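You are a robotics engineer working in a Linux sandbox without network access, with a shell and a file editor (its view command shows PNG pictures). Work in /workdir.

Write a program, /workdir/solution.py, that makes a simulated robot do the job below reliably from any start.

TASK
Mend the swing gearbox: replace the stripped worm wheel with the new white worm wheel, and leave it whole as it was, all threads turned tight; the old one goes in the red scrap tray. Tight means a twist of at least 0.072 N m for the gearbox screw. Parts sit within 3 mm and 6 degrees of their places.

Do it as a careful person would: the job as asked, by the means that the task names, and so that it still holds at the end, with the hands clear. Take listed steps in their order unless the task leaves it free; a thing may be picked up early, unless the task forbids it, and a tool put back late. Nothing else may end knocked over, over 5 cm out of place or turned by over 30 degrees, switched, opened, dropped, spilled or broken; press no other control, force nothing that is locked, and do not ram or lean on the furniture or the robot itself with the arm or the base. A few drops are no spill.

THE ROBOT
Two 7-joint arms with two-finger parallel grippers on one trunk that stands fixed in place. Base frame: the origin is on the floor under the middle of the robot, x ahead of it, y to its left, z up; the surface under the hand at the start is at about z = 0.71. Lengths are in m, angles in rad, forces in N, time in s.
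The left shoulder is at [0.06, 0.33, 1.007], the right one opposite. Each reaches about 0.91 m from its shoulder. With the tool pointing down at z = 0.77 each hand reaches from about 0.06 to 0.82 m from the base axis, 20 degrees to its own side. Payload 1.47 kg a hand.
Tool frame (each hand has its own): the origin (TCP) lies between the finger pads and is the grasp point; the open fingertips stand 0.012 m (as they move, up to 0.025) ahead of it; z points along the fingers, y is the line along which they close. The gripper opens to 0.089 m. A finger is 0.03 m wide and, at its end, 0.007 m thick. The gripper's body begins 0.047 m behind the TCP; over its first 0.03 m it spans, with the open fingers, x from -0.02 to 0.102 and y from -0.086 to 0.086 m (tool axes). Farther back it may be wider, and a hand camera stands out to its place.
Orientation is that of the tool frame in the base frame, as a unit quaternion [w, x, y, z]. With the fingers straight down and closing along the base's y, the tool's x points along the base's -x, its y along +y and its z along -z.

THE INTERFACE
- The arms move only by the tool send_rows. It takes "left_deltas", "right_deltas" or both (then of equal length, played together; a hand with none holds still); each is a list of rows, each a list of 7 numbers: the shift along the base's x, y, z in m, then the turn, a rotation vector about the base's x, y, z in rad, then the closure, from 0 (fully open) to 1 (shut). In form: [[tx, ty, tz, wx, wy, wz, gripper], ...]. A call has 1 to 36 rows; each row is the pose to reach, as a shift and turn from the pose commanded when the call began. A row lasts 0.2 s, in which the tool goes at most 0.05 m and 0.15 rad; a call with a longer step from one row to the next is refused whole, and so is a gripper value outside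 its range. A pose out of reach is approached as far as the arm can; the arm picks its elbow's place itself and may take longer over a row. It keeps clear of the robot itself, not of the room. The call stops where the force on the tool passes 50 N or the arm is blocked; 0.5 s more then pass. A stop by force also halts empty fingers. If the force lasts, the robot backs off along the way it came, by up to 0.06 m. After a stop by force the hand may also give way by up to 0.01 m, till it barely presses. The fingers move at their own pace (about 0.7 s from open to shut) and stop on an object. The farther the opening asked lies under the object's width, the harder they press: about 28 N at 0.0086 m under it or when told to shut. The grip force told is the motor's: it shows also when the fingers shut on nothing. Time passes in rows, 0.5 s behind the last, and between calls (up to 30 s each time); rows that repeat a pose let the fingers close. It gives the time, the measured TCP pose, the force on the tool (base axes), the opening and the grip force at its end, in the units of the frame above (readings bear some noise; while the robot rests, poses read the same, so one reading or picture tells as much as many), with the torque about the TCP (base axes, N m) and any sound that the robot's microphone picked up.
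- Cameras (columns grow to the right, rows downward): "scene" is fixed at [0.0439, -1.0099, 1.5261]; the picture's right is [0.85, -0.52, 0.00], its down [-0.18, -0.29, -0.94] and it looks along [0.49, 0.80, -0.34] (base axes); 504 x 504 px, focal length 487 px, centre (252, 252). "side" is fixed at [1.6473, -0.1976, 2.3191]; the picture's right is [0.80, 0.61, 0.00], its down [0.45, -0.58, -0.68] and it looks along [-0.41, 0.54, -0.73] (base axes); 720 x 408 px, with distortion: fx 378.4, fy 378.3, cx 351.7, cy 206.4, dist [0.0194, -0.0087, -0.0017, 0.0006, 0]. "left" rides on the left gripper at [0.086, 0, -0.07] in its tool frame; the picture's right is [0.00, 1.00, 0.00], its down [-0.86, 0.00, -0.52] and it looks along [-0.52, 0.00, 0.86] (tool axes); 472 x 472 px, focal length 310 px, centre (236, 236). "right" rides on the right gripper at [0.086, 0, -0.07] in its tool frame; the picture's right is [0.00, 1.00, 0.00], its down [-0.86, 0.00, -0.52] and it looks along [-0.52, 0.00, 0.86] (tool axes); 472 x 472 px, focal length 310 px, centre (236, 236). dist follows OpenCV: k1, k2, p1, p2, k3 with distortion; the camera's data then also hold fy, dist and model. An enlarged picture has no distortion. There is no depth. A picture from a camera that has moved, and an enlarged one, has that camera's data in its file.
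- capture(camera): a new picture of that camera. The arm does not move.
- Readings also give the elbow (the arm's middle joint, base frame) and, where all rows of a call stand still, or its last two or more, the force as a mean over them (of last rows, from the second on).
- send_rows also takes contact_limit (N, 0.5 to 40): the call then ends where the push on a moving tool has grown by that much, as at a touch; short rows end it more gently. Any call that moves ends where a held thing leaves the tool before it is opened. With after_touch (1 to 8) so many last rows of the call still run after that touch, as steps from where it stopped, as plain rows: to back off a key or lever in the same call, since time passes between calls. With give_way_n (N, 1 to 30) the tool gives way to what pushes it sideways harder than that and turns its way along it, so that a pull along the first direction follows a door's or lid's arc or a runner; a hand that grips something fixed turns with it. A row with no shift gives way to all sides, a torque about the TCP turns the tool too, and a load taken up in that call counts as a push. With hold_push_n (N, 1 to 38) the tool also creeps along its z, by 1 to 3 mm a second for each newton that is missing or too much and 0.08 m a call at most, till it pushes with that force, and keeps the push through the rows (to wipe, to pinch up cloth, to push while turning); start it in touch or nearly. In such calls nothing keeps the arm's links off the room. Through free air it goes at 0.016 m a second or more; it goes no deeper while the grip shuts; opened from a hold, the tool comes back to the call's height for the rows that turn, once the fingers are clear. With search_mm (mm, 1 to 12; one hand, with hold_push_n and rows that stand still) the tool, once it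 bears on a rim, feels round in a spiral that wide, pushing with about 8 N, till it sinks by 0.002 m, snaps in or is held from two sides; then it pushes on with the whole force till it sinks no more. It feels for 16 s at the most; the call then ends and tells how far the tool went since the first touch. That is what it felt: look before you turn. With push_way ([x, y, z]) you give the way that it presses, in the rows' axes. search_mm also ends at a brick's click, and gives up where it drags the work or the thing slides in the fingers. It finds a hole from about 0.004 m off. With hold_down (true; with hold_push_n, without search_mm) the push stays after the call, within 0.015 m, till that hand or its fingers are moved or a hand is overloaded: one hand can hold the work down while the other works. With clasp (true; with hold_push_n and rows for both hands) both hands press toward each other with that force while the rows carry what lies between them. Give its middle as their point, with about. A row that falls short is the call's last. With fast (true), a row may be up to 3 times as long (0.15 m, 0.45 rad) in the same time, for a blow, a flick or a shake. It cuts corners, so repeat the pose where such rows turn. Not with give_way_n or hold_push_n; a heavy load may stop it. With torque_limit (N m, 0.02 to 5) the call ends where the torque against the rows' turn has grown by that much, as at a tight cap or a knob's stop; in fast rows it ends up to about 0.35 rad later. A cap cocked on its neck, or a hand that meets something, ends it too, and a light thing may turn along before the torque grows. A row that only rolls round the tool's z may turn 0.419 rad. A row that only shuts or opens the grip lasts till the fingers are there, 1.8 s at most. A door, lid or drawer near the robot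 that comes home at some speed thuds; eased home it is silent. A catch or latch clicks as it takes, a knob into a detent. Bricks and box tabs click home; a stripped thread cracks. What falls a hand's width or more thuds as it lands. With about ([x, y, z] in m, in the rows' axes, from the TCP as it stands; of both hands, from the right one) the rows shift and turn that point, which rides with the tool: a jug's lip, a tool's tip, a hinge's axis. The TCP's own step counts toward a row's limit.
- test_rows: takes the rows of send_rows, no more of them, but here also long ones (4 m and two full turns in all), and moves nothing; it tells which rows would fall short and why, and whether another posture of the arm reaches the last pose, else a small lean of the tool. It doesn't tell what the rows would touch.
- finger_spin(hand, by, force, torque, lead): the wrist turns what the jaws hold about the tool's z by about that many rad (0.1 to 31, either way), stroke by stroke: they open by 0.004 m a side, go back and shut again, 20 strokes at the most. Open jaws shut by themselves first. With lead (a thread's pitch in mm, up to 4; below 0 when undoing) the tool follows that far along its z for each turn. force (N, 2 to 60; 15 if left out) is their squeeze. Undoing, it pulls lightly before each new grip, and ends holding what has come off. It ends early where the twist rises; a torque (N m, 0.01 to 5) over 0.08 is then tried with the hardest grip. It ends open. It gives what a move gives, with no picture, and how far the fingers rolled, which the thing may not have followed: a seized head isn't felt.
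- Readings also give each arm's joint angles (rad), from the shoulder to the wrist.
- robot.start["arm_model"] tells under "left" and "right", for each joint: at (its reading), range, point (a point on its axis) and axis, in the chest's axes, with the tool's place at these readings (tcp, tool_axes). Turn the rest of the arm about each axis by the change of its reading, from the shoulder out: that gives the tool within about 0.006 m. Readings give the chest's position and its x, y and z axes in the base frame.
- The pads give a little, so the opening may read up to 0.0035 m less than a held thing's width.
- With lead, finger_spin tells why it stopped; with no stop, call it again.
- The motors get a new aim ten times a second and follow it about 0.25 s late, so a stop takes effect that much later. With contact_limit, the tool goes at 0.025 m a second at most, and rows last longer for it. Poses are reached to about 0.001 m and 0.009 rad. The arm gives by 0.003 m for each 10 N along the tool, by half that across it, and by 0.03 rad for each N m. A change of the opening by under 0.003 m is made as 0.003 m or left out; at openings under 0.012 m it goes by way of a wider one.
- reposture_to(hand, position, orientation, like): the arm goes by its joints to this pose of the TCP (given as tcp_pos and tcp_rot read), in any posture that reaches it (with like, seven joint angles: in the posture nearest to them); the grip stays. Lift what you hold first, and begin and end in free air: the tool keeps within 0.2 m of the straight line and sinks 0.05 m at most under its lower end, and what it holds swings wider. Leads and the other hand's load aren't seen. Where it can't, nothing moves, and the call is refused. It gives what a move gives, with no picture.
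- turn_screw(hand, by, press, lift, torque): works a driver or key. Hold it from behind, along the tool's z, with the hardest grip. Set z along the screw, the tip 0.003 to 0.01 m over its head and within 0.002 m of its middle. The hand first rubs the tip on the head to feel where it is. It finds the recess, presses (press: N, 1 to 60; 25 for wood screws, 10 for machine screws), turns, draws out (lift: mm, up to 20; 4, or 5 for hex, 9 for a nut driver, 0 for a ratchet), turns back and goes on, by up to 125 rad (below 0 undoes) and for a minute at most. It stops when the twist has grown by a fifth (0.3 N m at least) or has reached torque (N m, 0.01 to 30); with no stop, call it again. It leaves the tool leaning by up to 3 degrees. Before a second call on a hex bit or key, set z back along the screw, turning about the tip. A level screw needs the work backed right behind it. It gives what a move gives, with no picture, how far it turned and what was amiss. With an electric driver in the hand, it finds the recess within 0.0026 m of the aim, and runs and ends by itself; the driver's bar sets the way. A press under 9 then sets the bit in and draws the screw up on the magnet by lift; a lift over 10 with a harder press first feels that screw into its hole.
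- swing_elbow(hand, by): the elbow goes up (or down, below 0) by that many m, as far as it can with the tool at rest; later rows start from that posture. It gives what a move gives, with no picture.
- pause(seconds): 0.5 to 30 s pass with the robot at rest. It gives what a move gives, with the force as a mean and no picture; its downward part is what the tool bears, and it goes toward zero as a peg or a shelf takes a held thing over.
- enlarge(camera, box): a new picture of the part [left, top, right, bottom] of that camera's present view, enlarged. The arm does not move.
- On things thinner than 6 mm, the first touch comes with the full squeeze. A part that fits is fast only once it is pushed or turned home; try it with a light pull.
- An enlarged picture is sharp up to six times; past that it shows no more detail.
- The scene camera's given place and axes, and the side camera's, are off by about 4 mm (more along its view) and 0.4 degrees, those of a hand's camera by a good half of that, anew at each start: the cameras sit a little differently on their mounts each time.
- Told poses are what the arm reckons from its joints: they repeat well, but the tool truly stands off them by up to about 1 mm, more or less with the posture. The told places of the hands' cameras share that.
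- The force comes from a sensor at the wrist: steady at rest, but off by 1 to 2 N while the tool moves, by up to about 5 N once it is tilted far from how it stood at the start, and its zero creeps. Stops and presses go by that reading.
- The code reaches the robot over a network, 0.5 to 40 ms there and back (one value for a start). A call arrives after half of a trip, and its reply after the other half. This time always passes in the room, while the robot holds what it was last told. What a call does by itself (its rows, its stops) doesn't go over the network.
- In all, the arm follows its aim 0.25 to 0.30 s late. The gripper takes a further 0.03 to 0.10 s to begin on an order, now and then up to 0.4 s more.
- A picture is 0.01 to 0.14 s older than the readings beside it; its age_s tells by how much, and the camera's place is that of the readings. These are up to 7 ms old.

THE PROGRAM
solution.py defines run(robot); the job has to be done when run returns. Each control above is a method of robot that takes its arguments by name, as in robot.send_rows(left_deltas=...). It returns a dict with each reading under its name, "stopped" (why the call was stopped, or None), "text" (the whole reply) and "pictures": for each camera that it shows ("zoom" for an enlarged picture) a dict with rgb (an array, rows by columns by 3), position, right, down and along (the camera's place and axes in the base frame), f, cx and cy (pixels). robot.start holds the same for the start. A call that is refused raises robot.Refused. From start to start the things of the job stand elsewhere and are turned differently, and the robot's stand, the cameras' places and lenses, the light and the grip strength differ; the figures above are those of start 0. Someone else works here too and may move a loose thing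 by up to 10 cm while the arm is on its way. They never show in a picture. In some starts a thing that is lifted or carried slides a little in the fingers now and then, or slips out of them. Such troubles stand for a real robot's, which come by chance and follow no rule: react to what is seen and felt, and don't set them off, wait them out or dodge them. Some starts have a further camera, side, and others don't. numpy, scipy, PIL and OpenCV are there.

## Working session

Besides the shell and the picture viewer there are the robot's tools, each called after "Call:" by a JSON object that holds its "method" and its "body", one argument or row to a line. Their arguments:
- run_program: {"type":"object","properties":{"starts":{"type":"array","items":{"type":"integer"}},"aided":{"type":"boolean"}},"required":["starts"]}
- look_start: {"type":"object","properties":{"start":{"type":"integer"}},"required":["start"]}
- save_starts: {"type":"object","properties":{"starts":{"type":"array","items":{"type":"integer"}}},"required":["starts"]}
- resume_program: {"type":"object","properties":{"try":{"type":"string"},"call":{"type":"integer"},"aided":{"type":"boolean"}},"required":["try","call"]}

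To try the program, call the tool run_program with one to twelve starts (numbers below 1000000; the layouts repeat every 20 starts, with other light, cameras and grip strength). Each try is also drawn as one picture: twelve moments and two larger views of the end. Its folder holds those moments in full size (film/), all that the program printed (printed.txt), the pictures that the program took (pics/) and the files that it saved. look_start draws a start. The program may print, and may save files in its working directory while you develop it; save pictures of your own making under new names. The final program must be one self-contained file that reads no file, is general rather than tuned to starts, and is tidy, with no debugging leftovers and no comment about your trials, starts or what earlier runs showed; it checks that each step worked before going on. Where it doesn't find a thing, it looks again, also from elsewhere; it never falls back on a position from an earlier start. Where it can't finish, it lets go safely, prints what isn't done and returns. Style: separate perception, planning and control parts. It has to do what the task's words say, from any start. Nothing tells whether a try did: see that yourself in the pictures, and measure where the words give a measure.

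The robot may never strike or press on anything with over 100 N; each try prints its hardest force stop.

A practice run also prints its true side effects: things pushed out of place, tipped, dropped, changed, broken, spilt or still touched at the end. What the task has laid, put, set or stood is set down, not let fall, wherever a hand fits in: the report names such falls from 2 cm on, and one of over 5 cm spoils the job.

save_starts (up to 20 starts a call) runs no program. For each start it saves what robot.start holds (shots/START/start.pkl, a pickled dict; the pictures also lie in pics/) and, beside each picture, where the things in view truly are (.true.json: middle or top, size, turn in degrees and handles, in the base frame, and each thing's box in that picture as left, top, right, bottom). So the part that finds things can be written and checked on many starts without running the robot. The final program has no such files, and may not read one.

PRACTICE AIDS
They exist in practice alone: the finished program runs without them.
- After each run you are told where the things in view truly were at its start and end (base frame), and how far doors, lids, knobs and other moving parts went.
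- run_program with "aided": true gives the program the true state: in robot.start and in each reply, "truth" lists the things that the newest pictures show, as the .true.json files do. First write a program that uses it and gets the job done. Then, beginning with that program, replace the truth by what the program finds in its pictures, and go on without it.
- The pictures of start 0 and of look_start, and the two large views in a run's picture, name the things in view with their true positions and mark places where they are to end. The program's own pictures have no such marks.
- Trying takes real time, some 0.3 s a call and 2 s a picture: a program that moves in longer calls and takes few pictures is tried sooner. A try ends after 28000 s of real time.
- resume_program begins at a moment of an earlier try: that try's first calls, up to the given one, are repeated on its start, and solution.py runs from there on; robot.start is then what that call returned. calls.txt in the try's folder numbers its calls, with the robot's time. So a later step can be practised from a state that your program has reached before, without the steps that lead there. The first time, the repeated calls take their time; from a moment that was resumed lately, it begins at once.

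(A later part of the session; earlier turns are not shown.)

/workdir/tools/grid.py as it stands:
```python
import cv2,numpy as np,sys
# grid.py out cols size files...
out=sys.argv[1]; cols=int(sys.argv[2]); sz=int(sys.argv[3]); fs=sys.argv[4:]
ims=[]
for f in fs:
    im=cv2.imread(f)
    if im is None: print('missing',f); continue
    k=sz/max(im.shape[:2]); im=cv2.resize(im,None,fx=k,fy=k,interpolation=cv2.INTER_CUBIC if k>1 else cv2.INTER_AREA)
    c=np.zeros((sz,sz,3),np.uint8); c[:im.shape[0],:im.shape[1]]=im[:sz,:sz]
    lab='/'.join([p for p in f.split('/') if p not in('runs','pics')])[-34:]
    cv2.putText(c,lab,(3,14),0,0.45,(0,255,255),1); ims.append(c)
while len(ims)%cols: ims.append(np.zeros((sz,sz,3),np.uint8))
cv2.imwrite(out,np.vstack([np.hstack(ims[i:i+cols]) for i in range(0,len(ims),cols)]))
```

```bash
cd /workdir && sed -n 785,1175p src/e_job.py
```

```text
        self.raise_tip()
        self.bring_tip(at(goal, TIP_CRUISE), heading)
        self.bring_tip(goal, heading, dwell=1)

    def measure_tip(self, heading):
        """Find the driver's tip in the tool's axes: its length by touch, the rest by sight."""
        arm, board = self.right, board_spot(self.scout.cradle)
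        self.carry_tip(at(board, BOARD_TOP + 0.03), heading)
        if not arm.touch(arm.aim - 0.042 * UP, 2, slow=0.02):
            raise Unfinished("the screwdriver's tip is not to be felt")
        ahead = (arm.place[2] - BOARD_TOP + 0.0005) / -arm.axes[2, 2]
        for aside in (0.02, -0.02):
            self.bring_tip(at(board + aside * unit(heading), BOARD_TOP + 0.06), heading, dwell=1)
            near = arm.place + ahead * arm.axes[:, 2]
            view = arm.look(near, 0.02)
            pixel = find_tip(view, near)
            if pixel is not None:
                eye, ray = (view.eye - arm.place) @ arm.axes, view.ray(pixel) @ arm.axes
                self.tip = eye + ray * (ahead - eye[2]) / ray[2]
                return
        raise Unfinished("the screwdriver's tip is not to be seen")

    def aim_at(self, screw):
        """Bring the driver's tip just over a screw's head."""
        head = at(self.scout.gearbox.holes[screw], HEAD_TOP + self.scout.lifts[screw])
        heading = azimuth("right", head) + 1.4
        self.measure_tip(heading)
        self.carry_tip(head + 0.03 * UP, heading)
        head, score = find_part(self.right.look(head, 0.02), SCREW, head, 0.006, by_colour=False)[0]
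        if score < 0.6:
            raise Unfinished("a screw's head is not to be seen")
        for _ in range(5):
            self.bring_tip(head + 0.006 * UP, heading)
            if length((self.tip_place - head)[:2]) < 0.0008:
                break

    def loosen(self, screw):
        self.aim_at(screw)
        self.right.turn_screw(by=-4, press=PRESS, lift=4)
        self.bring_tip(self.tip_place + 0.02 * UP, self.right.heading)

    def tighten(self, screw):
        """Drive a screw home and turn on till the wrist feels it tight; tells whether it did."""
        arm, tight = self.right, False
        self.aim_at(screw)
        if "twist" in arm.turn_screw(by=60, press=PRESS, lift=4, torque=0.12):
            slack = arm.twist
            arm.stay(5, hold_push_n=PRESS)
            while arm.roll < 2.85 and arm.twist - slack < TIGHT_TWIST:
                arm.move(heading=arm.heading - 0.1, dwell=1, steady=True)
            tight = arm.twist - slack >= TIGHT_TWIST and self.tip_place[2] < HEAD_TOP
            self.scout.lifts[screw] = 0.0
            arm.move(heading=arm.heading + 0.05, steady=True)
        self.bring_tip(self.tip_place + 0.02 * UP, arm.heading)
        return tight


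class Screws:
    """The cover's three screws: the fingers spin and carry them, the driver makes them tight."""

    def __init__(self, scout, fitter, driver):
        self.scout, self.right, self.driver = scout, scout.right, driver
        self.fitter, self.gleaner = fitter, fitter.gleaner
        self.carried = None
        self.slack = [0, 1, 2]

    def sight(self, screw):
        """The gearbox as it is now, with a screw seen in its hole."""
        gearbox = self.scout.inspect()[1]
        if not gearbox.visible[screw]:
            self.lose(screw, gearbox.holes[screw])
            raise Missing("a screw is not in its hole")
        return gearbox

    def close_in(self, screw):
        """Bring the open fingers down around a screw's head till they touch the cover; returns their place."""
        arm, gearbox = self.right, self.sight(screw)
        xy = gearbox.holes[screw]
        arm.travel(at(xy, HEAD_TOP + FINGERTIP + 0.014), screw_heading(gearbox, screw),
                   SPINDLE_TOP + FINGERTIP + 0.015, SCREW.open_gap)
        arm.touch(at(xy, PLATE_TOP + FINGERTIP - 0.003), 3)
        if abs(arm.place[2] - FINGERTIP - PLATE_TOP) > 0.0025:
            raise Unfinished("the fingers do not get down around a screw's head")
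        return at(xy, arm.place[2])

    def stroke(self, low, way):
        """Turn a screw by one stroke of the wrist, up (way 1) or down (-1); tells whether the fingers hold it."""
        arm, gap = self.right, SCREW.open_gap
        first, last = (azimuth("right", low) + end * way * HALF_STROKE for end in (-1, 1))
        start, end = (low, low + STROKE_RISE * UP)[::way]
        try:
            arm.follow([arm.pose(gap=gap), arm.pose(start, first, gap=gap),
                        arm.pose(start, first, gap=0), arm.pose(end, last, gap=0)], steady=True)
        except Unfinished:
            arm.grip(gap)
            return False
        return arm.laden

    def spin(self, screw, way, strokes):
        """Turn a screw in its thread by some strokes, and feel how high it then stands."""
        arm, lifts = self.right, self.scout.lifts
        plate = self.close_in(screw)
        arm.move(plate + 0.0006 * UP, steady=True)
        for _ in range(strokes):
            if not self.stroke(plate + 0.0006 * UP, way):
                break
        arm.grip(SCREW.open_gap)
        arm.rise(HEAD_TOP + FINGERTIP + 0.014)
        arm.grip(0)
        arm.touch(plate + lifts[screw] * (way > 0) * UP, 2)
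        lifts[screw] = float(np.clip(arm.place[2] - plate[2] - 0.003, 0, THREAD))
        arm.rest()

    def undo(self, screw):
        """Turn a screw up to the last turns of its thread; the driver starts one that the fingers cannot."""
        lifts = self.scout.lifts
        for tries in range(6):
            before = lifts[screw]
            if before > THREAD / 2:
                return
            self.spin(screw, 1, int((THREAD - 0.0012 - before) / STROKE_RISE))
            if tries >= 2 and lifts[screw] < before + 0.0005:
                self.driver.fetch()
                self.driver.loosen(screw)
                self.driver.put_down()
        raise Unfinished("a screw does not come loose")

    def draw_out(self, screw):
        """Turn an undone screw on, with a light pull after each stroke, till it comes away in the fingers."""
        arm = self.right
        low = self.close_in(screw) + (HEAD + THREAD - SCREW.depth) * UP
        self.lose(screw, low)
        arm.move(low, steady=True)
        for _ in range(9):
            if not self.stroke(low, 1):
                break
            if arm.draw_up(0.004, 2.5, 0.0007):
                del self.scout.loose[SCREW]
                self.carried, arm.hang = screw, SCREW.hang
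                return
        arm.grip(SCREW.open_gap)
        raise Unfinished("a screw does not come out of its hole")

    def pluck(self, screw):
        """Take a screw out of the rack by its head."""
        arm = self.right
        rack, heading = self.scout.inspect_rack()
        top = at(rack.places[screw], BOARD_TOP + SCREW.height)
        arm.travel(top + (FINGERTIP + 0.03) * UP, heading, gap=SCREW.open_gap)
        self.lose(screw, top)
        self.fitter.grasp(arm, SCREW, top, heading)
        del self.scout.loose[SCREW]
        self.carried = screw
        arm.rise(arm.aim[2] + 0.012, step=0.004)

    def lose(self, screw, near):
        """Note that it is no longer sure where a screw is."""
        self.scout.lifts.pop(screw, None)
        self.scout.racked.discard(screw)
        self.scout.lose(SCREW, near)
        self.carried = None

    def is_in_gearbox(self, screw):
        """Look whether a screw stands in its hole of the gearbox, and note it."""
        lifts = self.scout.lifts
        lifts[screw] = THREAD
        if self.scout.inspect()[1].scores[screw] < 0.7:
            del lifts[screw]
        return screw in lifts

    def is_in_rack(self, screw):
        """Look whether a screw stands in its hole of the rack, and note it."""
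        racked = self.scout.racked
        racked.add(screw)
        if self.scout.inspect_rack()[0].scores[screw] < 0.8:
            racked.remove(screw)
        return screw in racked

    def shake_out(self):
        """Open the right hand just over the bench, for a screw can lodge between the fingers' links; tells where."""
        arm, xy = self.right, turning_place(self.scout.cradle)
        arm.travel(at(xy, TABLE + FINGERTIP + 0.012), azimuth("right", xy))
        arm.follow([arm.pose(gap=gap) for gap in np.linspace(arm.gap, FULL_GAP, 20)])
        arm.rise(CRUISE)
        return xy

    def glean(self, screw):
        """Stand a fallen screw on its tip, and take it by its head."""
        arm, scout, gleaner = self.right, self.scout, self.gleaner
        near = scout.loose[SCREW].top[:2]
        if not scout.examine(arm, SCREW, near):
            scout.lose(SCREW, (near + self.shake_out()) / 2)
        for _ in range(ROUNDS):
            lying = scout.locate_fallen(arm, SCREW)
            pinch = gleaner.seize(arm, SCREW, lying)
            if lying.tilt == 0 and abs(gleaner.middle[0]) < 0.003 and arm.holds(SCREW.width):
                gleaner.carried, self.carried, arm.hang = None, screw, SCREW.hang
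                return
            gleaner.turn_over(lying, pinch)
        raise Unfinished("a fallen screw does not stand up")

    def retrieve(self, screw):
        """If a screw has gone astray, find it; one that has fallen is taken into the hand."""
        if SCREW in self.scout.loose:
            if not self.is_in_gearbox(screw) and not self.is_in_rack(screw):
                self.glean(screw)
            del self.scout.loose[SCREW]

    def touch_tip(self):
        """Touch the held screw's tip down beside a hole, which gauges its length."""
        arm = self.right
        felt = arm.holds(SCREW.width) and arm.touch(arm.aim - 0.026 * UP, 2, slow=0.026)
        if not arm.holds(SCREW.width):
            raise Slipped("a screw has slipped from the hand")
        if not felt:
            raise Unfinished("a screw's tip is not to be felt")

    def insert(self, hole, depth, beside, heading):
        """Stand the carried screw in a hole; beside is a direction in which the hole's rim is wide."""
        arm, offset = self.right, 0.008 * unit(beside)
        arm.travel(hole + at(offset, arm.hang + 0.015), heading)
        self.touch_tip()
        top, rim = at(arm.place, hole[2] + SCREW.height), arm.place[2]
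        seen, score = find_part(arm.look(top, 0.02), HELD_SCREW, top, 0.012, by_colour=False)[0]
        if score > 0.6 and length(seen - top) > 0.002:
            offset = offset + (seen - top)[:2]
        arm.follow([arm.pose(at(arm.aim, rim + 0.003)), *[arm.pose(at(arm.aim[:2] - offset, rim + 0.003))] * 2])
        if not arm.feel_down(max(rim - depth, hole[2] + FINGERTIP), 2, 0.0012, rings=4):
            arm.rise(CRUISE)
            raise Unfinished("a screw does not go into its hole")
        arm.grip(SCREW.open_gap)
        self.carried = None
        arm.rise(CRUISE)

    def park(self):
        """Stand the carried screw, if there is one, in the rack, and see that it stands there."""
        screw, scout = self.carried, self.scout
        if screw is None:
            return
        if not self.right.holds(SCREW.width):
            self.lose(screw, self.right.place)
            raise Slipped("a screw is not in the hand")
        rack, heading = scout.inspect_rack()
        inward = rack.axis + np.pi * (screw == 2)
        self.insert(at(rack.holes[screw], RACK_TOP), RACK_TOP - BOARD_TOP, inward, heading)
        self.lose(screw, rack.holes[screw])
        if not self.is_in_rack(screw):
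            raise Missing("a screw does not stand in the rack")
        del scout.loose[SCREW]

    def take_out(self, screw):
        scout = self.scout
        self.retrieve(screw)
        if screw in scout.lifts:
            self.undo(screw)
            self.draw_out(screw)
        self.park()

    def put_in(self, screw):
        """Stand a screw in its hole of the gearbox, unless it is there."""
        scout = self.scout
        self.retrieve(screw)
        if screw in scout.racked:
            self.pluck(screw)
        if self.carried is not None:
            gearbox = scout.inspect()[1]
            hole = gearbox.holes[screw]
            self.insert(at(hole, PLATE_TOP), PLATE_TOP - SCREW.seat, bearing(gearbox.centre - hole),
                        screw_heading(gearbox, screw))
            scout.lifts[screw] = THREAD

    def run_down(self, screw):
        """Spin a screw most of the way home."""
        lifts = self.scout.lifts
        self.put_in(screw)
        for _ in range(3):
            self.spin(screw, -1, int(lifts[screw] / STROKE_RISE) - 1)
            if lifts[screw] < THREAD / 2:
                self.sight(screw)
                return
        raise Unfinished("a screw does not take its thread")

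    def tighten(self):
        if self.slack:
            self.scout.inspect()
            self.driver.fetch()
        while self.slack:
            if not any(self.driver.tighten(self.slack[0]) for _ in range(2)):
                raise Unfinished("a screw could not be turned tight")
            del self.slack[0]
        self.driver.put_down()


# ---------------------------------------------------------------------------------------------
# The job
# ---------------------------------------------------------------------------------------------

ATTEMPTS = 10


class Job:
    """The steps of the repair in their order; each can be begun again after the hands let go."""

    def __init__(self, robot):
        self.troubles = (Unfinished, robot.Refused)
        self.left, self.right = Arm(robot, "left"), Arm(robot, "right")
        self.scout = Scout(self.left, self.right)
        self.gleaner = Gleaner(self.scout)
        self.fitter = Fitter(self.scout, self.gleaner)
        self.driver = Screwdriver(self.scout)
        self.screws = Screws(self.scout, self.fitter, self.driver)

    def steps(self):
        fitter, screws = self.fitter, self.screws
        return [
            ("find the gearbox, the new wheel and the screwdriver", self.survey),
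            ("stand the new wheel ready on the bench", partial(fitter.remove, NEW_WHEEL)),
            ("pull off the knob", partial(fitter.remove, KNOB)),
            *((f"take out screw {screw + 1}", partial(screws.take_out, screw)) for screw in range(3)),
            ("lift off the cover", partial(fitter.remove, COVER)),
            ("take out the collar", partial(fitter.remove, COLLAR)),
            ("take out the stripped wheel and put it in the tray", partial(fitter.scrap, OLD_WHEEL)),
            ("put in the new wheel", partial(fitter.mount, NEW_WHEEL)),
            ("put in the collar", partial(fitter.mount, COLLAR)),
            ("put on the cover", fitter.mount_cover),
            *((f"put in screw {screw + 1}", partial(screws.put_in, screw)) for screw in range(3)),
            *((f"run down screw {screw + 1}", partial(screws.run_down, screw)) for screw in range(3)),
            ("turn the screws tight", screws.tighten),
            ("press on the knob", fitter.mount_knob),
            ("see that the screwdriver is back in its cradle", self.driver.tidy),
        ]

    def survey(self):
        self.left.rest()
        self.right.rest()
        self.scout.survey()

    def tried(self, action):
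        """Do an action; tells whether it worked, and prints why if it did not."""
        try:
            action()
        except self.troubles as trouble:
            print(f"Trouble: {trouble}.")
            return False
        return True

    def let_go(self):
        """Put down whatever the hands hold, and bring them clear of the work."""
        for arm in (self.left, self.right):
            arm.stay(3)
        for action in (self.gleaner.park, self.fitter.park, self.screws.park, self.driver.put_down,
                       self.left.rest, self.right.rest):
            any(self.tried(action) for _ in range(2))

    def attempt(self, step):
        for _ in range(ATTEMPTS):
            if self.tried(step):
                return True
            self.let_go()
        return False

    def run(self, steps):
        for done, (_, step) in enumerate(steps):
            if not self.attempt(step):
                print("Not done: " + "; ".join(name for name, _ in steps[done:]) + ".")
                return
        self.tried(self.right.rest)
        print("The gearbox is mended.")


def run(robot):
    job = Job(robot)
    job.run(job.steps())
```

```bash
cd /workdir && grep -n -v "send_rows" runs/068_start1016/calls.txt | awk '$1+0>560' | cut -c1-100 | awk '{printf "%s %s %s; ", $1,$2,$4} END{print ""}'; ls runs/068_start1016/pics | grep png | tr '\n' ' '; ls runs/068_start1016/film
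```

```text
562:562 1033.1 enlarge; 564:564 1036.7 capture; 565:565 1036.9 enlarge; 566:566 1037.7 enlarge; 567:567 1039.0 enlarge; 568:568 1039.8 enlarge; 569:569 1040.6 enlarge; 570:570 1041.4 enlarge; 571:571 1041.9 enlarge; 572:572 1042.3 enlarge; 574:574 1046.3 enlarge; 576:576 1049.1 enlarge; 578:578 1053.0 enlarge; 580:580 1055.7 enlarge; 582:582 1059.4 capture; 583:583 1059.6 enlarge; 584:584 1060.1 enlarge; 585:585 1060.5 enlarge; 586:586 1061.0 enlarge; 587:587 1062.3 enlarge; 588:588 1062.7 enlarge; 589:589 1063.2 enlarge; 590:590 1063.7 enlarge; 592:592 1066.7 enlarge; 594:594 1069.3 enlarge; 596:596 1073.8 enlarge; 598:598 1077.2 enlarge; 603:603 1082.7 reposture_to; 605:605 1085.2 swing_elbow; 607:607 1093.5 reposture_to; 608:608 1094.3 reposture_to; 610:610 1097.9 enlarge; 612:612 1099.4 enlarge; 631:631 1170.0 reposture_to; 633:633 1173.6 enlarge; 635:635 1175.3 enlarge; 654:654 1243.8 reposture_to; 656:656 1248.1 enlarge; 658:658 1250.0 enlarge; 677:677 1323.9 reposture_to; 679:679 1327.5 enlarge; 681:681 1329.2 enlarge; 683:683 1332.2 capture; 685:685 1333.8 capture; 706:706 1382.1 reposture_to; 712:712 1394.1 enlarge; 716:716 1397.8 enlarge; 718:718 1445.4 turn_screw; 725:725 1457.7 enlarge; 729:729 1461.5 enlarge; 731:731 1489.2 turn_screw; 749:749 1522.0 reposture_to; 758:758 1541.3 reposture_to; 761:761 1548.0 reposture_to; 763:763 1552.4 enlarge; 765:765 1556.3 capture; 767:767 1558.7 capture; 788:788 1606.5 reposture_to; 794:794 1618.8 enlarge; 798:798 1622.5 enlarge; 802:802 1672.9 turn_screw; 809:809 1686.1 enlarge; 813:813 1689.8 enlarge; 815:815 1705.4 turn_screw; 826:826 1719.6 enlarge; 830:830 1723.2 enlarge; 832:832 1747.5 turn_screw; 844:844 1765.2 enlarge; 846:846 1766.4 enlarge; 863:863 1802.2 reposture_to; 872:872 1822.2 reposture_to;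 875:875 1828.8 reposture_to; 877:877 1832.6 enlarge; 879:879 1835.9 capture; 881:881 1838.3 capture; 902:902 1886.7 reposture_to; 908:908 1898.4 enlarge; 912:912 1902.2 enlarge; 916:916 1928.9 turn_screw; 937:937 1963.9 reposture_to; 946:946 1986.3 enlarge; 952:952 1998.5 enlarge; 954:954 2003.4 enlarge; 968:968 2023.2 enlarge; 997:997 2054.8 capture; 999:999 2056.6 capture; 1002:1002 2062.0 reposture_to; 
000_left.png 000_right.png 000_scene.png 000_side.png 012_right.png 013_zoom.png 015_zoom.png 023_zoom.png 025_zoom.png 028_right.png 030_right.png 033_right.png 035_right.png 036_zoom.png 037_zoom.png 038_zoom.png 041_right.png 043_zoom.png 047_zoom.png 049_zoom.png 052_zoom.png 065_zoom.png 068_zoom.png 1016_zoom.png 1022_zoom.png 1024_zoom.png 1038_zoom.png 1067_right.png 1069_right.png 114_zoom.png 117_zoom.png 142_zoom.png 163_zoom.png 168_zoom.png 174_zoom.png 177_zoom.png 201_zoom.png 221_zoom.png 226_zoom.png 232_zoom.png 234_zoom.png 258_zoom.png 276_zoom.png 281_zoom.png 287_zoom.png 289_zoom.png 302_zoom.png 304_zoom.png 317_zoom.png 319_zoom.png 332_zoom.png 337_left.png 340_zoom.png 348_left.png 354_zoom.png 356_left.png 362_zoom.png 369_zoom.png 371_zoom.png 379_zoom.png 386_zoom.png 388_zoom.png 401_zoom.png 403_zoom.png 405_zoom.png 412_zoom.png 414_zoom.png 417_zoom.png 426_zoom.png 431_zoom.png 440_zoom.png 444_zoom.png 454_zoom.png 463_zoom.png 467_zoom.png 481_zoom.png 490_zoom.png 494_zoom.png 510_zoom.png 521_zoom.png 523_zoom.png 525_zoom.png 527_zoom.png 529_zoom.png 535_zoom.png 537_zoom.png 539_right.png 540_zoom.png 541_zoom.png 542_zoom.png 544_zoom.png 545_zoom.png 546_zoom.png 547_zoom.png 548_zoom.png 550_zoom.png 552_zoom.png 554_zoom.png 556_zoom.png 558_zoom.png 560_zoom.png 562_right.png 563_zoom.png 564_zoom.png 565_zoom.png 566_zoom.png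 567_zoom.png 568_zoom.png 569_zoom.png 570_zoom.png 572_zoom.png 574_zoom.png 576_right.png 577_zoom.png 578_zoom.png 579_zoom.png 580_zoom.png 581_zoom.png 582_zoom.png 583_zoom.png 584_zoom.png 587_zoom.png 589_zoom.png 591_zoom.png 593_zoom.png 595_zoom.png 597_zoom.png 599_right.png 600_zoom.png 601_zoom.png 602_zoom.png 603_zoom.png 604_zoom.png 605_zoom.png 606_zoom.png 607_zoom.png 609_zoom.png 611_zoom.png 613_zoom.png 615_zoom.png 617_zoom.png 619_zoom.png 621_right.png 622_zoom.png 623_zoom.png 624_zoom.png 625_zoom.png 626_zoom.png 627_zoom.png 628_zoom.png 629_zoom.png 632_zoom.png 634_zoom.png 636_zoom.png 638_zoom.png 640_right.png 641_zoom.png 642_zoom.png 643_zoom.png 644_zoom.png 645_zoom.png 646_zoom.png 647_zoom.png 648_zoom.png 650_zoom.png 652_zoom.png 654_zoom.png 656_zoom.png 669_zoom.png 671_zoom.png 693_zoom.png 695_zoom.png 717_zoom.png 719_zoom.png 741_zoom.png 743_zoom.png 745_right.png 747_right.png 775_zoom.png 779_zoom.png 789_zoom.png 793_zoom.png 828_zoom.png 830_right.png 832_right.png 860_zoom.png 864_zoom.png 875_zoom.png 880_zoom.png 893_zoom.png 897_zoom.png 911_zoom.png 913_zoom.png 945_zoom.png 947_right.png 949_right.png 977_zoom.png 981_zoom.png 00_0s.png
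01_46s.png
02_107s.png
03_173s.png
04_282s.png
05_440s.png
06_683s.png
07_844s.png
08_1042s.png
09_1283s.png
10_1690s.png
11_2062s.png
```

```bash
cd /workdir && P=runs/068_start1016/pics && python tools/grid.py tmp/g1.png 4 380 $P/463_zoom.png $P/467_zoom.png $P/481_zoom.png $P/490_zoom.png $P/494_zoom.png $P/510_zoom.png $P/521_zoom.png $P/523_zoom.png $P/525_zoom.png $P/527_zoom.png $P/669_zoom.png $P/671_zoom.png && python tools/grid.py tmp/g2.png 4 380 $P/775_zoom.png $P/779_zoom.png $P/793_zoom.png $P/828_zoom.png $P/864_zoom.png $P/880_zoom.png $P/897_zoom.png $P/911_zoom.png $P/913_zoom.png $P/981_zoom.png $P/1016_zoom.png $P/1038_zoom.png
```

```text
(no output)
```

View /workdir/tmp/g1.png

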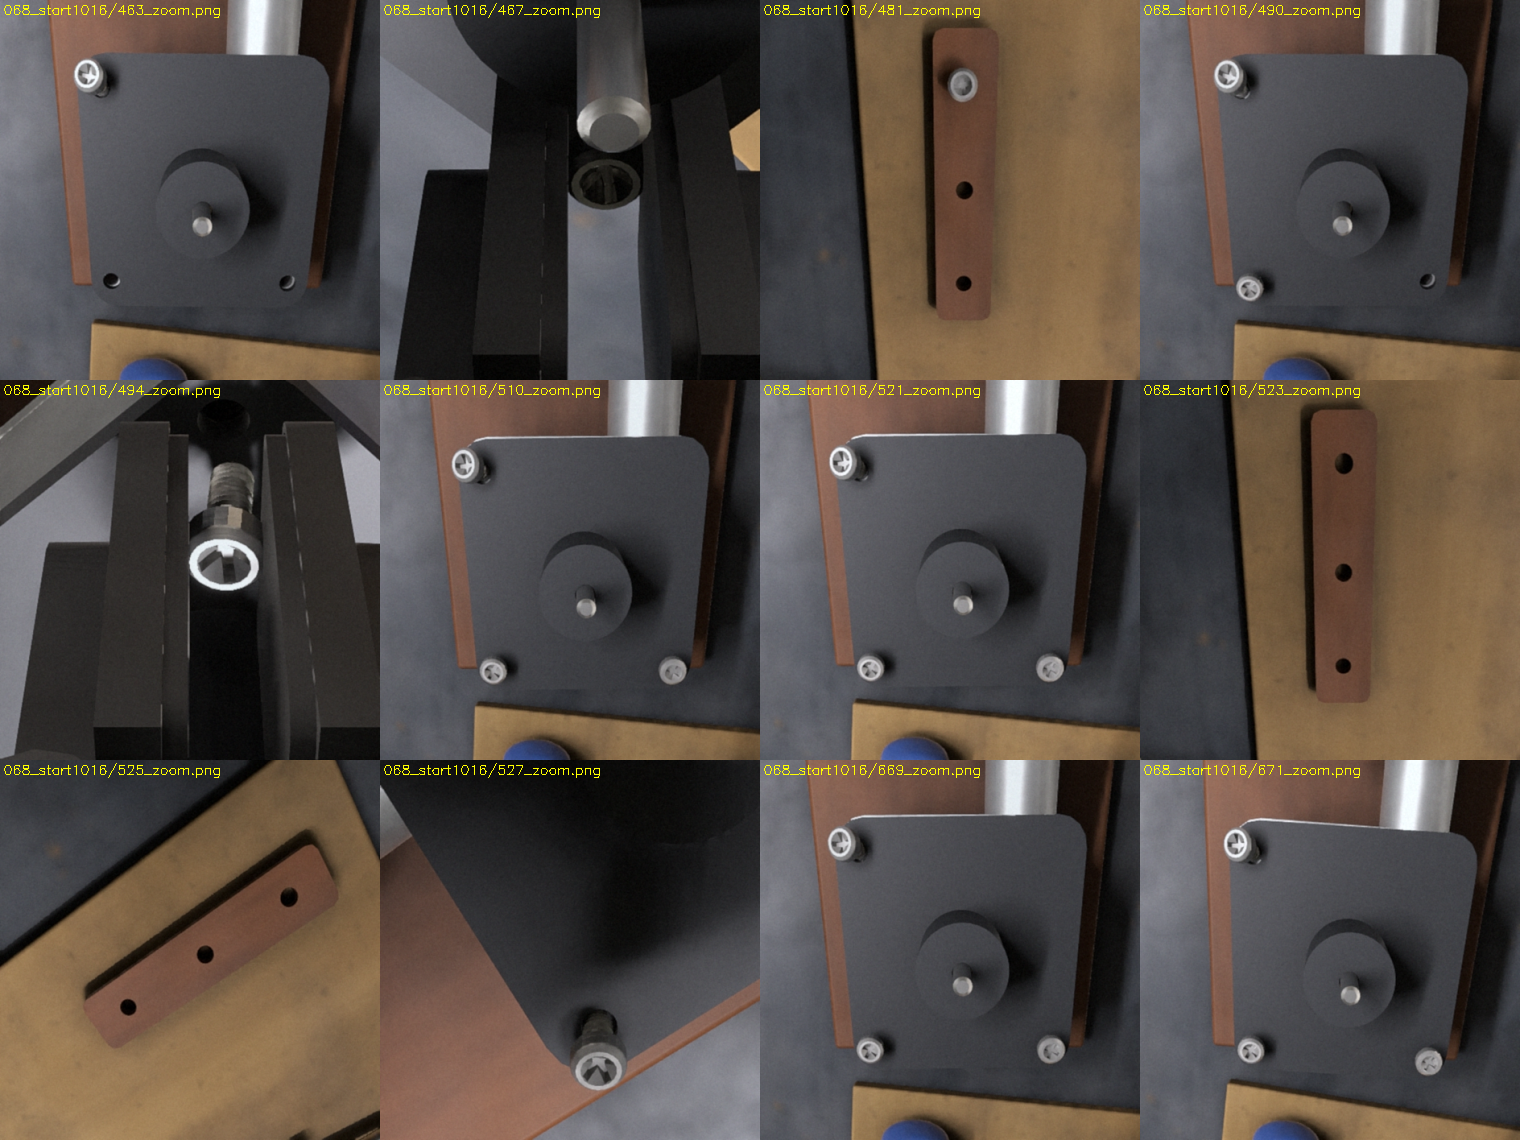

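View /workdir/tmp/g2.png

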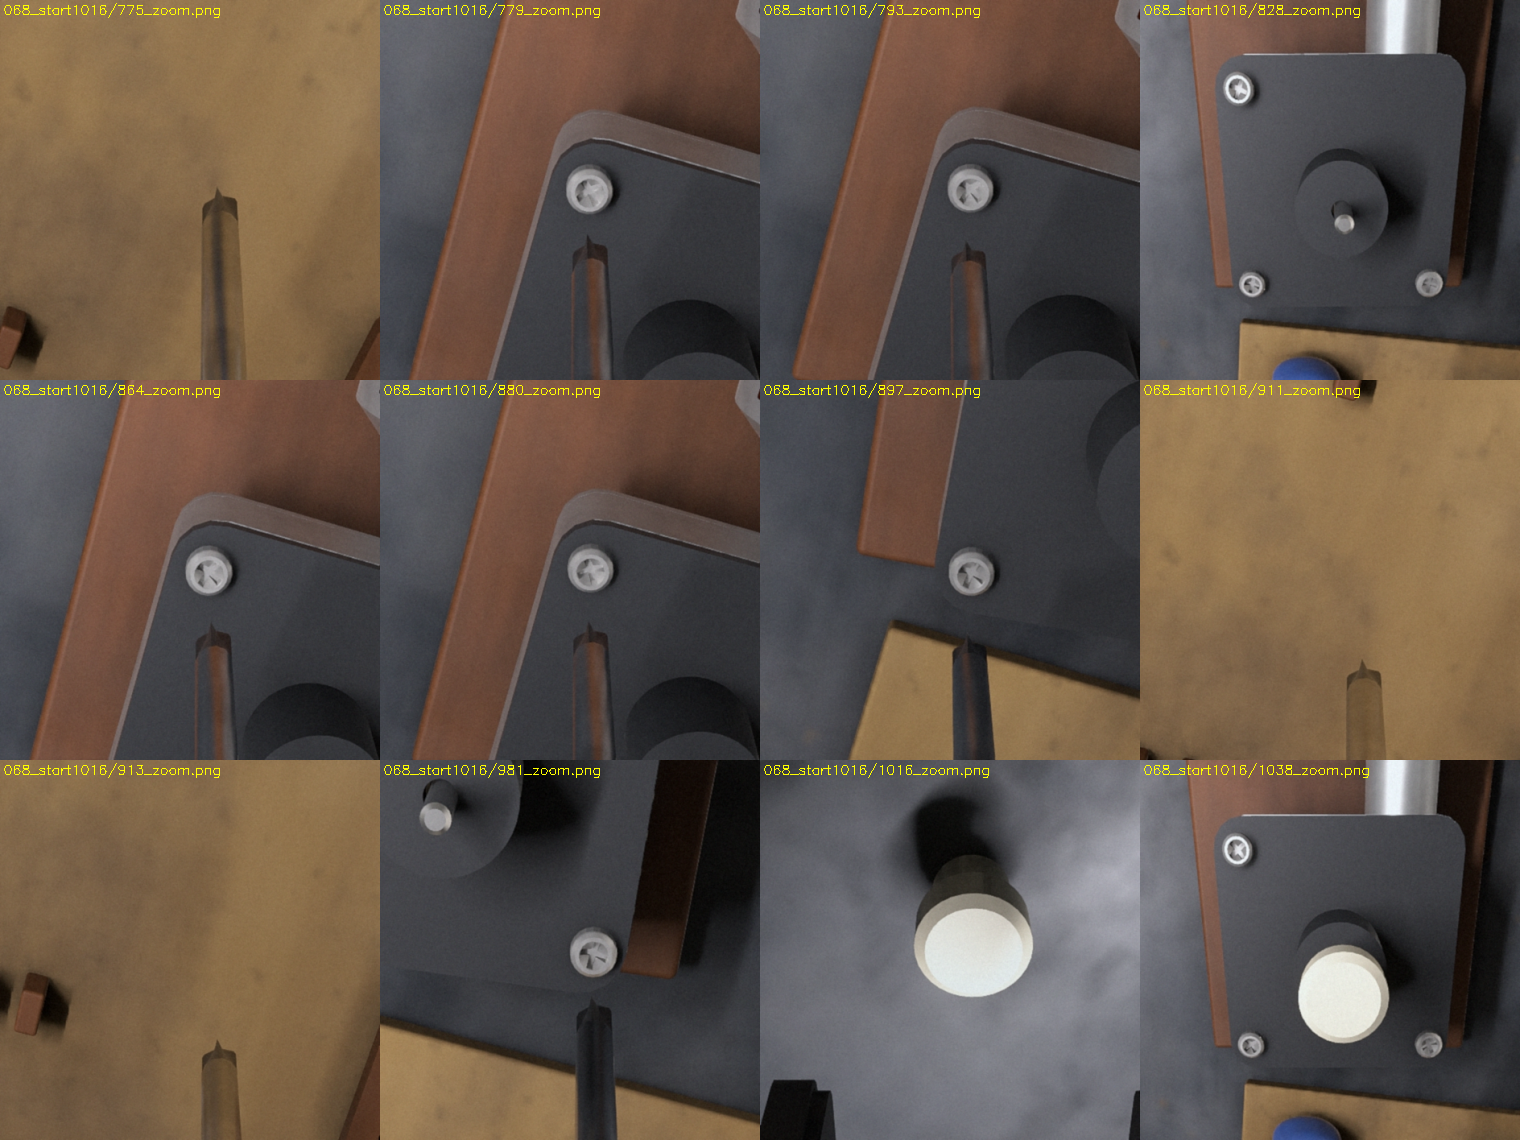

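```bash
cd /workdir && sed -n 186,240p src/e_job.py; grep -n "^def \|^class " src/b_sight.py; ls tools
```

```text
        self.spots[part] = free_spot(*self.bench, self.gearbox, self.cradle, taken, room(part), sides)

    def marks(self):
        """What there is to see at each of the gearbox's three screw holes, and at what height."""
        hole = (THREADED_HOLE, HOUSING_TOP) if COVER in self.loose else (COVERED_HOLE, PLATE_TOP)
        return [(SCREW.rims, HEAD_TOP + self.lifts[screw]) if screw in self.lifts else hole for screw in range(3)]

    def sight(self, layout, marks, near, within, axis, heading):
        """Look straight down on a place for a pattern; returns view and pattern."""
        arm = self.right
        arm.travel(inspection_place("right", near[:2], heading, near[2]), heading)
        view = arm.look(near, within + 0.05)
        return view, find_pattern(view, layout, marks, near[:2], within, axis)

    def sight_gearbox(self, near, axis, within, heading):
        return self.sight(SCREW_LAYOUT, self.marks(), at(near, PLATE_TOP), within, axis, heading)

    def inspect(self, heading=None):
        """Take the gearbox's place anew, looking round for it if it is gone; returns view and pattern."""
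        known = self.gearbox
        heading = work_heading(known) if heading is None else heading
        view, seen = self.sight_gearbox(known.centre, known.axis, 0.012, heading)
        for guess in surroundings(known.centre, 0.08) if seen.count < 2 else ():
            seen = self.sight_gearbox(guess, known.axis, 0.05, heading)[1]
            if seen.count == 3:
                view, seen = self.sight_gearbox(seen.centre, seen.axis, 0.012, heading)
                break
        if seen.count < 2:
            raise Unfinished("the gearbox is not to be seen")
        self.gearbox = seen
        return view, seen

    def inspect_rack(self):
        """The screw rack as it is now, and the heading to work at it with."""
        marks = [(SCREW.rims, BOARD_TOP + SCREW.height) if screw in self.racked else (PLAIN_HOLE, RACK_TOP)
                 for screw in range(3)]
        near, axis = at(self.rack[1], RACK_TOP), self.cradle.direction
        for aside, within in ((0, 0.014), (1, 0.014), (-1, 0.014), (0, 0.06)):
            heading = nearest_heading("right", near, axis + aside)
            seen = self.sight(RACK_LAYOUT, marks, near, within, axis, heading)[1]
            if seen.count == 3 or aside and seen.count == 2:
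                self.rack = seen.holes
                return seen, heading
        raise Missing("the screw rack is not to be seen")

    def inspect_cover(self):
        """The loose cover's pose, by its three screw holes."""
        plate = self.loose[COVER].top + (PLATE - COVER.height) * UP
        for aside in (0, 1.2, -1.2):
            heading = nearest_heading("right", plate, self.loose[COVER].heading + aside)
            seen = self.sight(SCREW_LAYOUT, [(PLAIN_HOLE, plate[2])] * 3, plate, 0.005, None, heading)[1]
            if seen.count == 3:
                return seen
        raise Missing("the cover's screw holes are not to be seen")

6:class Camera:
45:class View:
80:class Grid:
110:def blur(image, sigma):
114:def correlate(field, kernel):
120:def colour_mask(image, colour):
134:def tinted(view, image, part):
139:def edge_field(view, grid, z):
149:def rim_scores(view, grid, rims, top):
167:def find_part(view, part, near, within, count=1, by_colour=True):
178:class Lying:
190:def find_oddments(view, part, near, within, count):
202:def outline(view, part, lying, step):
217:def find_lying(views, part, near, within, floors, turns=36):
241:def find_upright(views, part, near, within, floors):
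252:def crossing(sightings):
259:def laid_out(layout, centre, axis):
264:class Pattern:
284:def find_pattern(view, layout, marks, near, within, axis=None):
306:def find_edge(view, centre, distance, facing):
318:def patches(view, grid, z, colour, smallest, largest):
327:def find_tray(view, near, within):
337:class Driver:
359:def find_handles(view, near, within):
370:def find_driver(views, near):
383:def find_tip(view, near):
398:def clutter(view, grid):
base.py
dev.sh
edit.py
ev.py
grid.py
lay.py
lg.py
mont.py
pics.py
pl.py
rect.py
slide.py
summ.py
undef.py
use.py
```

```bash
cd /workdir && F=""; for s in 1012 1013 1014 1015 1016 1017 1018 1019 1020 1021 1022 1023; do f=$(ls runs/068_start$s/pics | grep zoom.png | sort -n | tail -1); F="$F runs/068_start$s/pics/$f"; done; python tools/grid.py tmp/g3.png 4 380 $F
```

```text
(no output)
```

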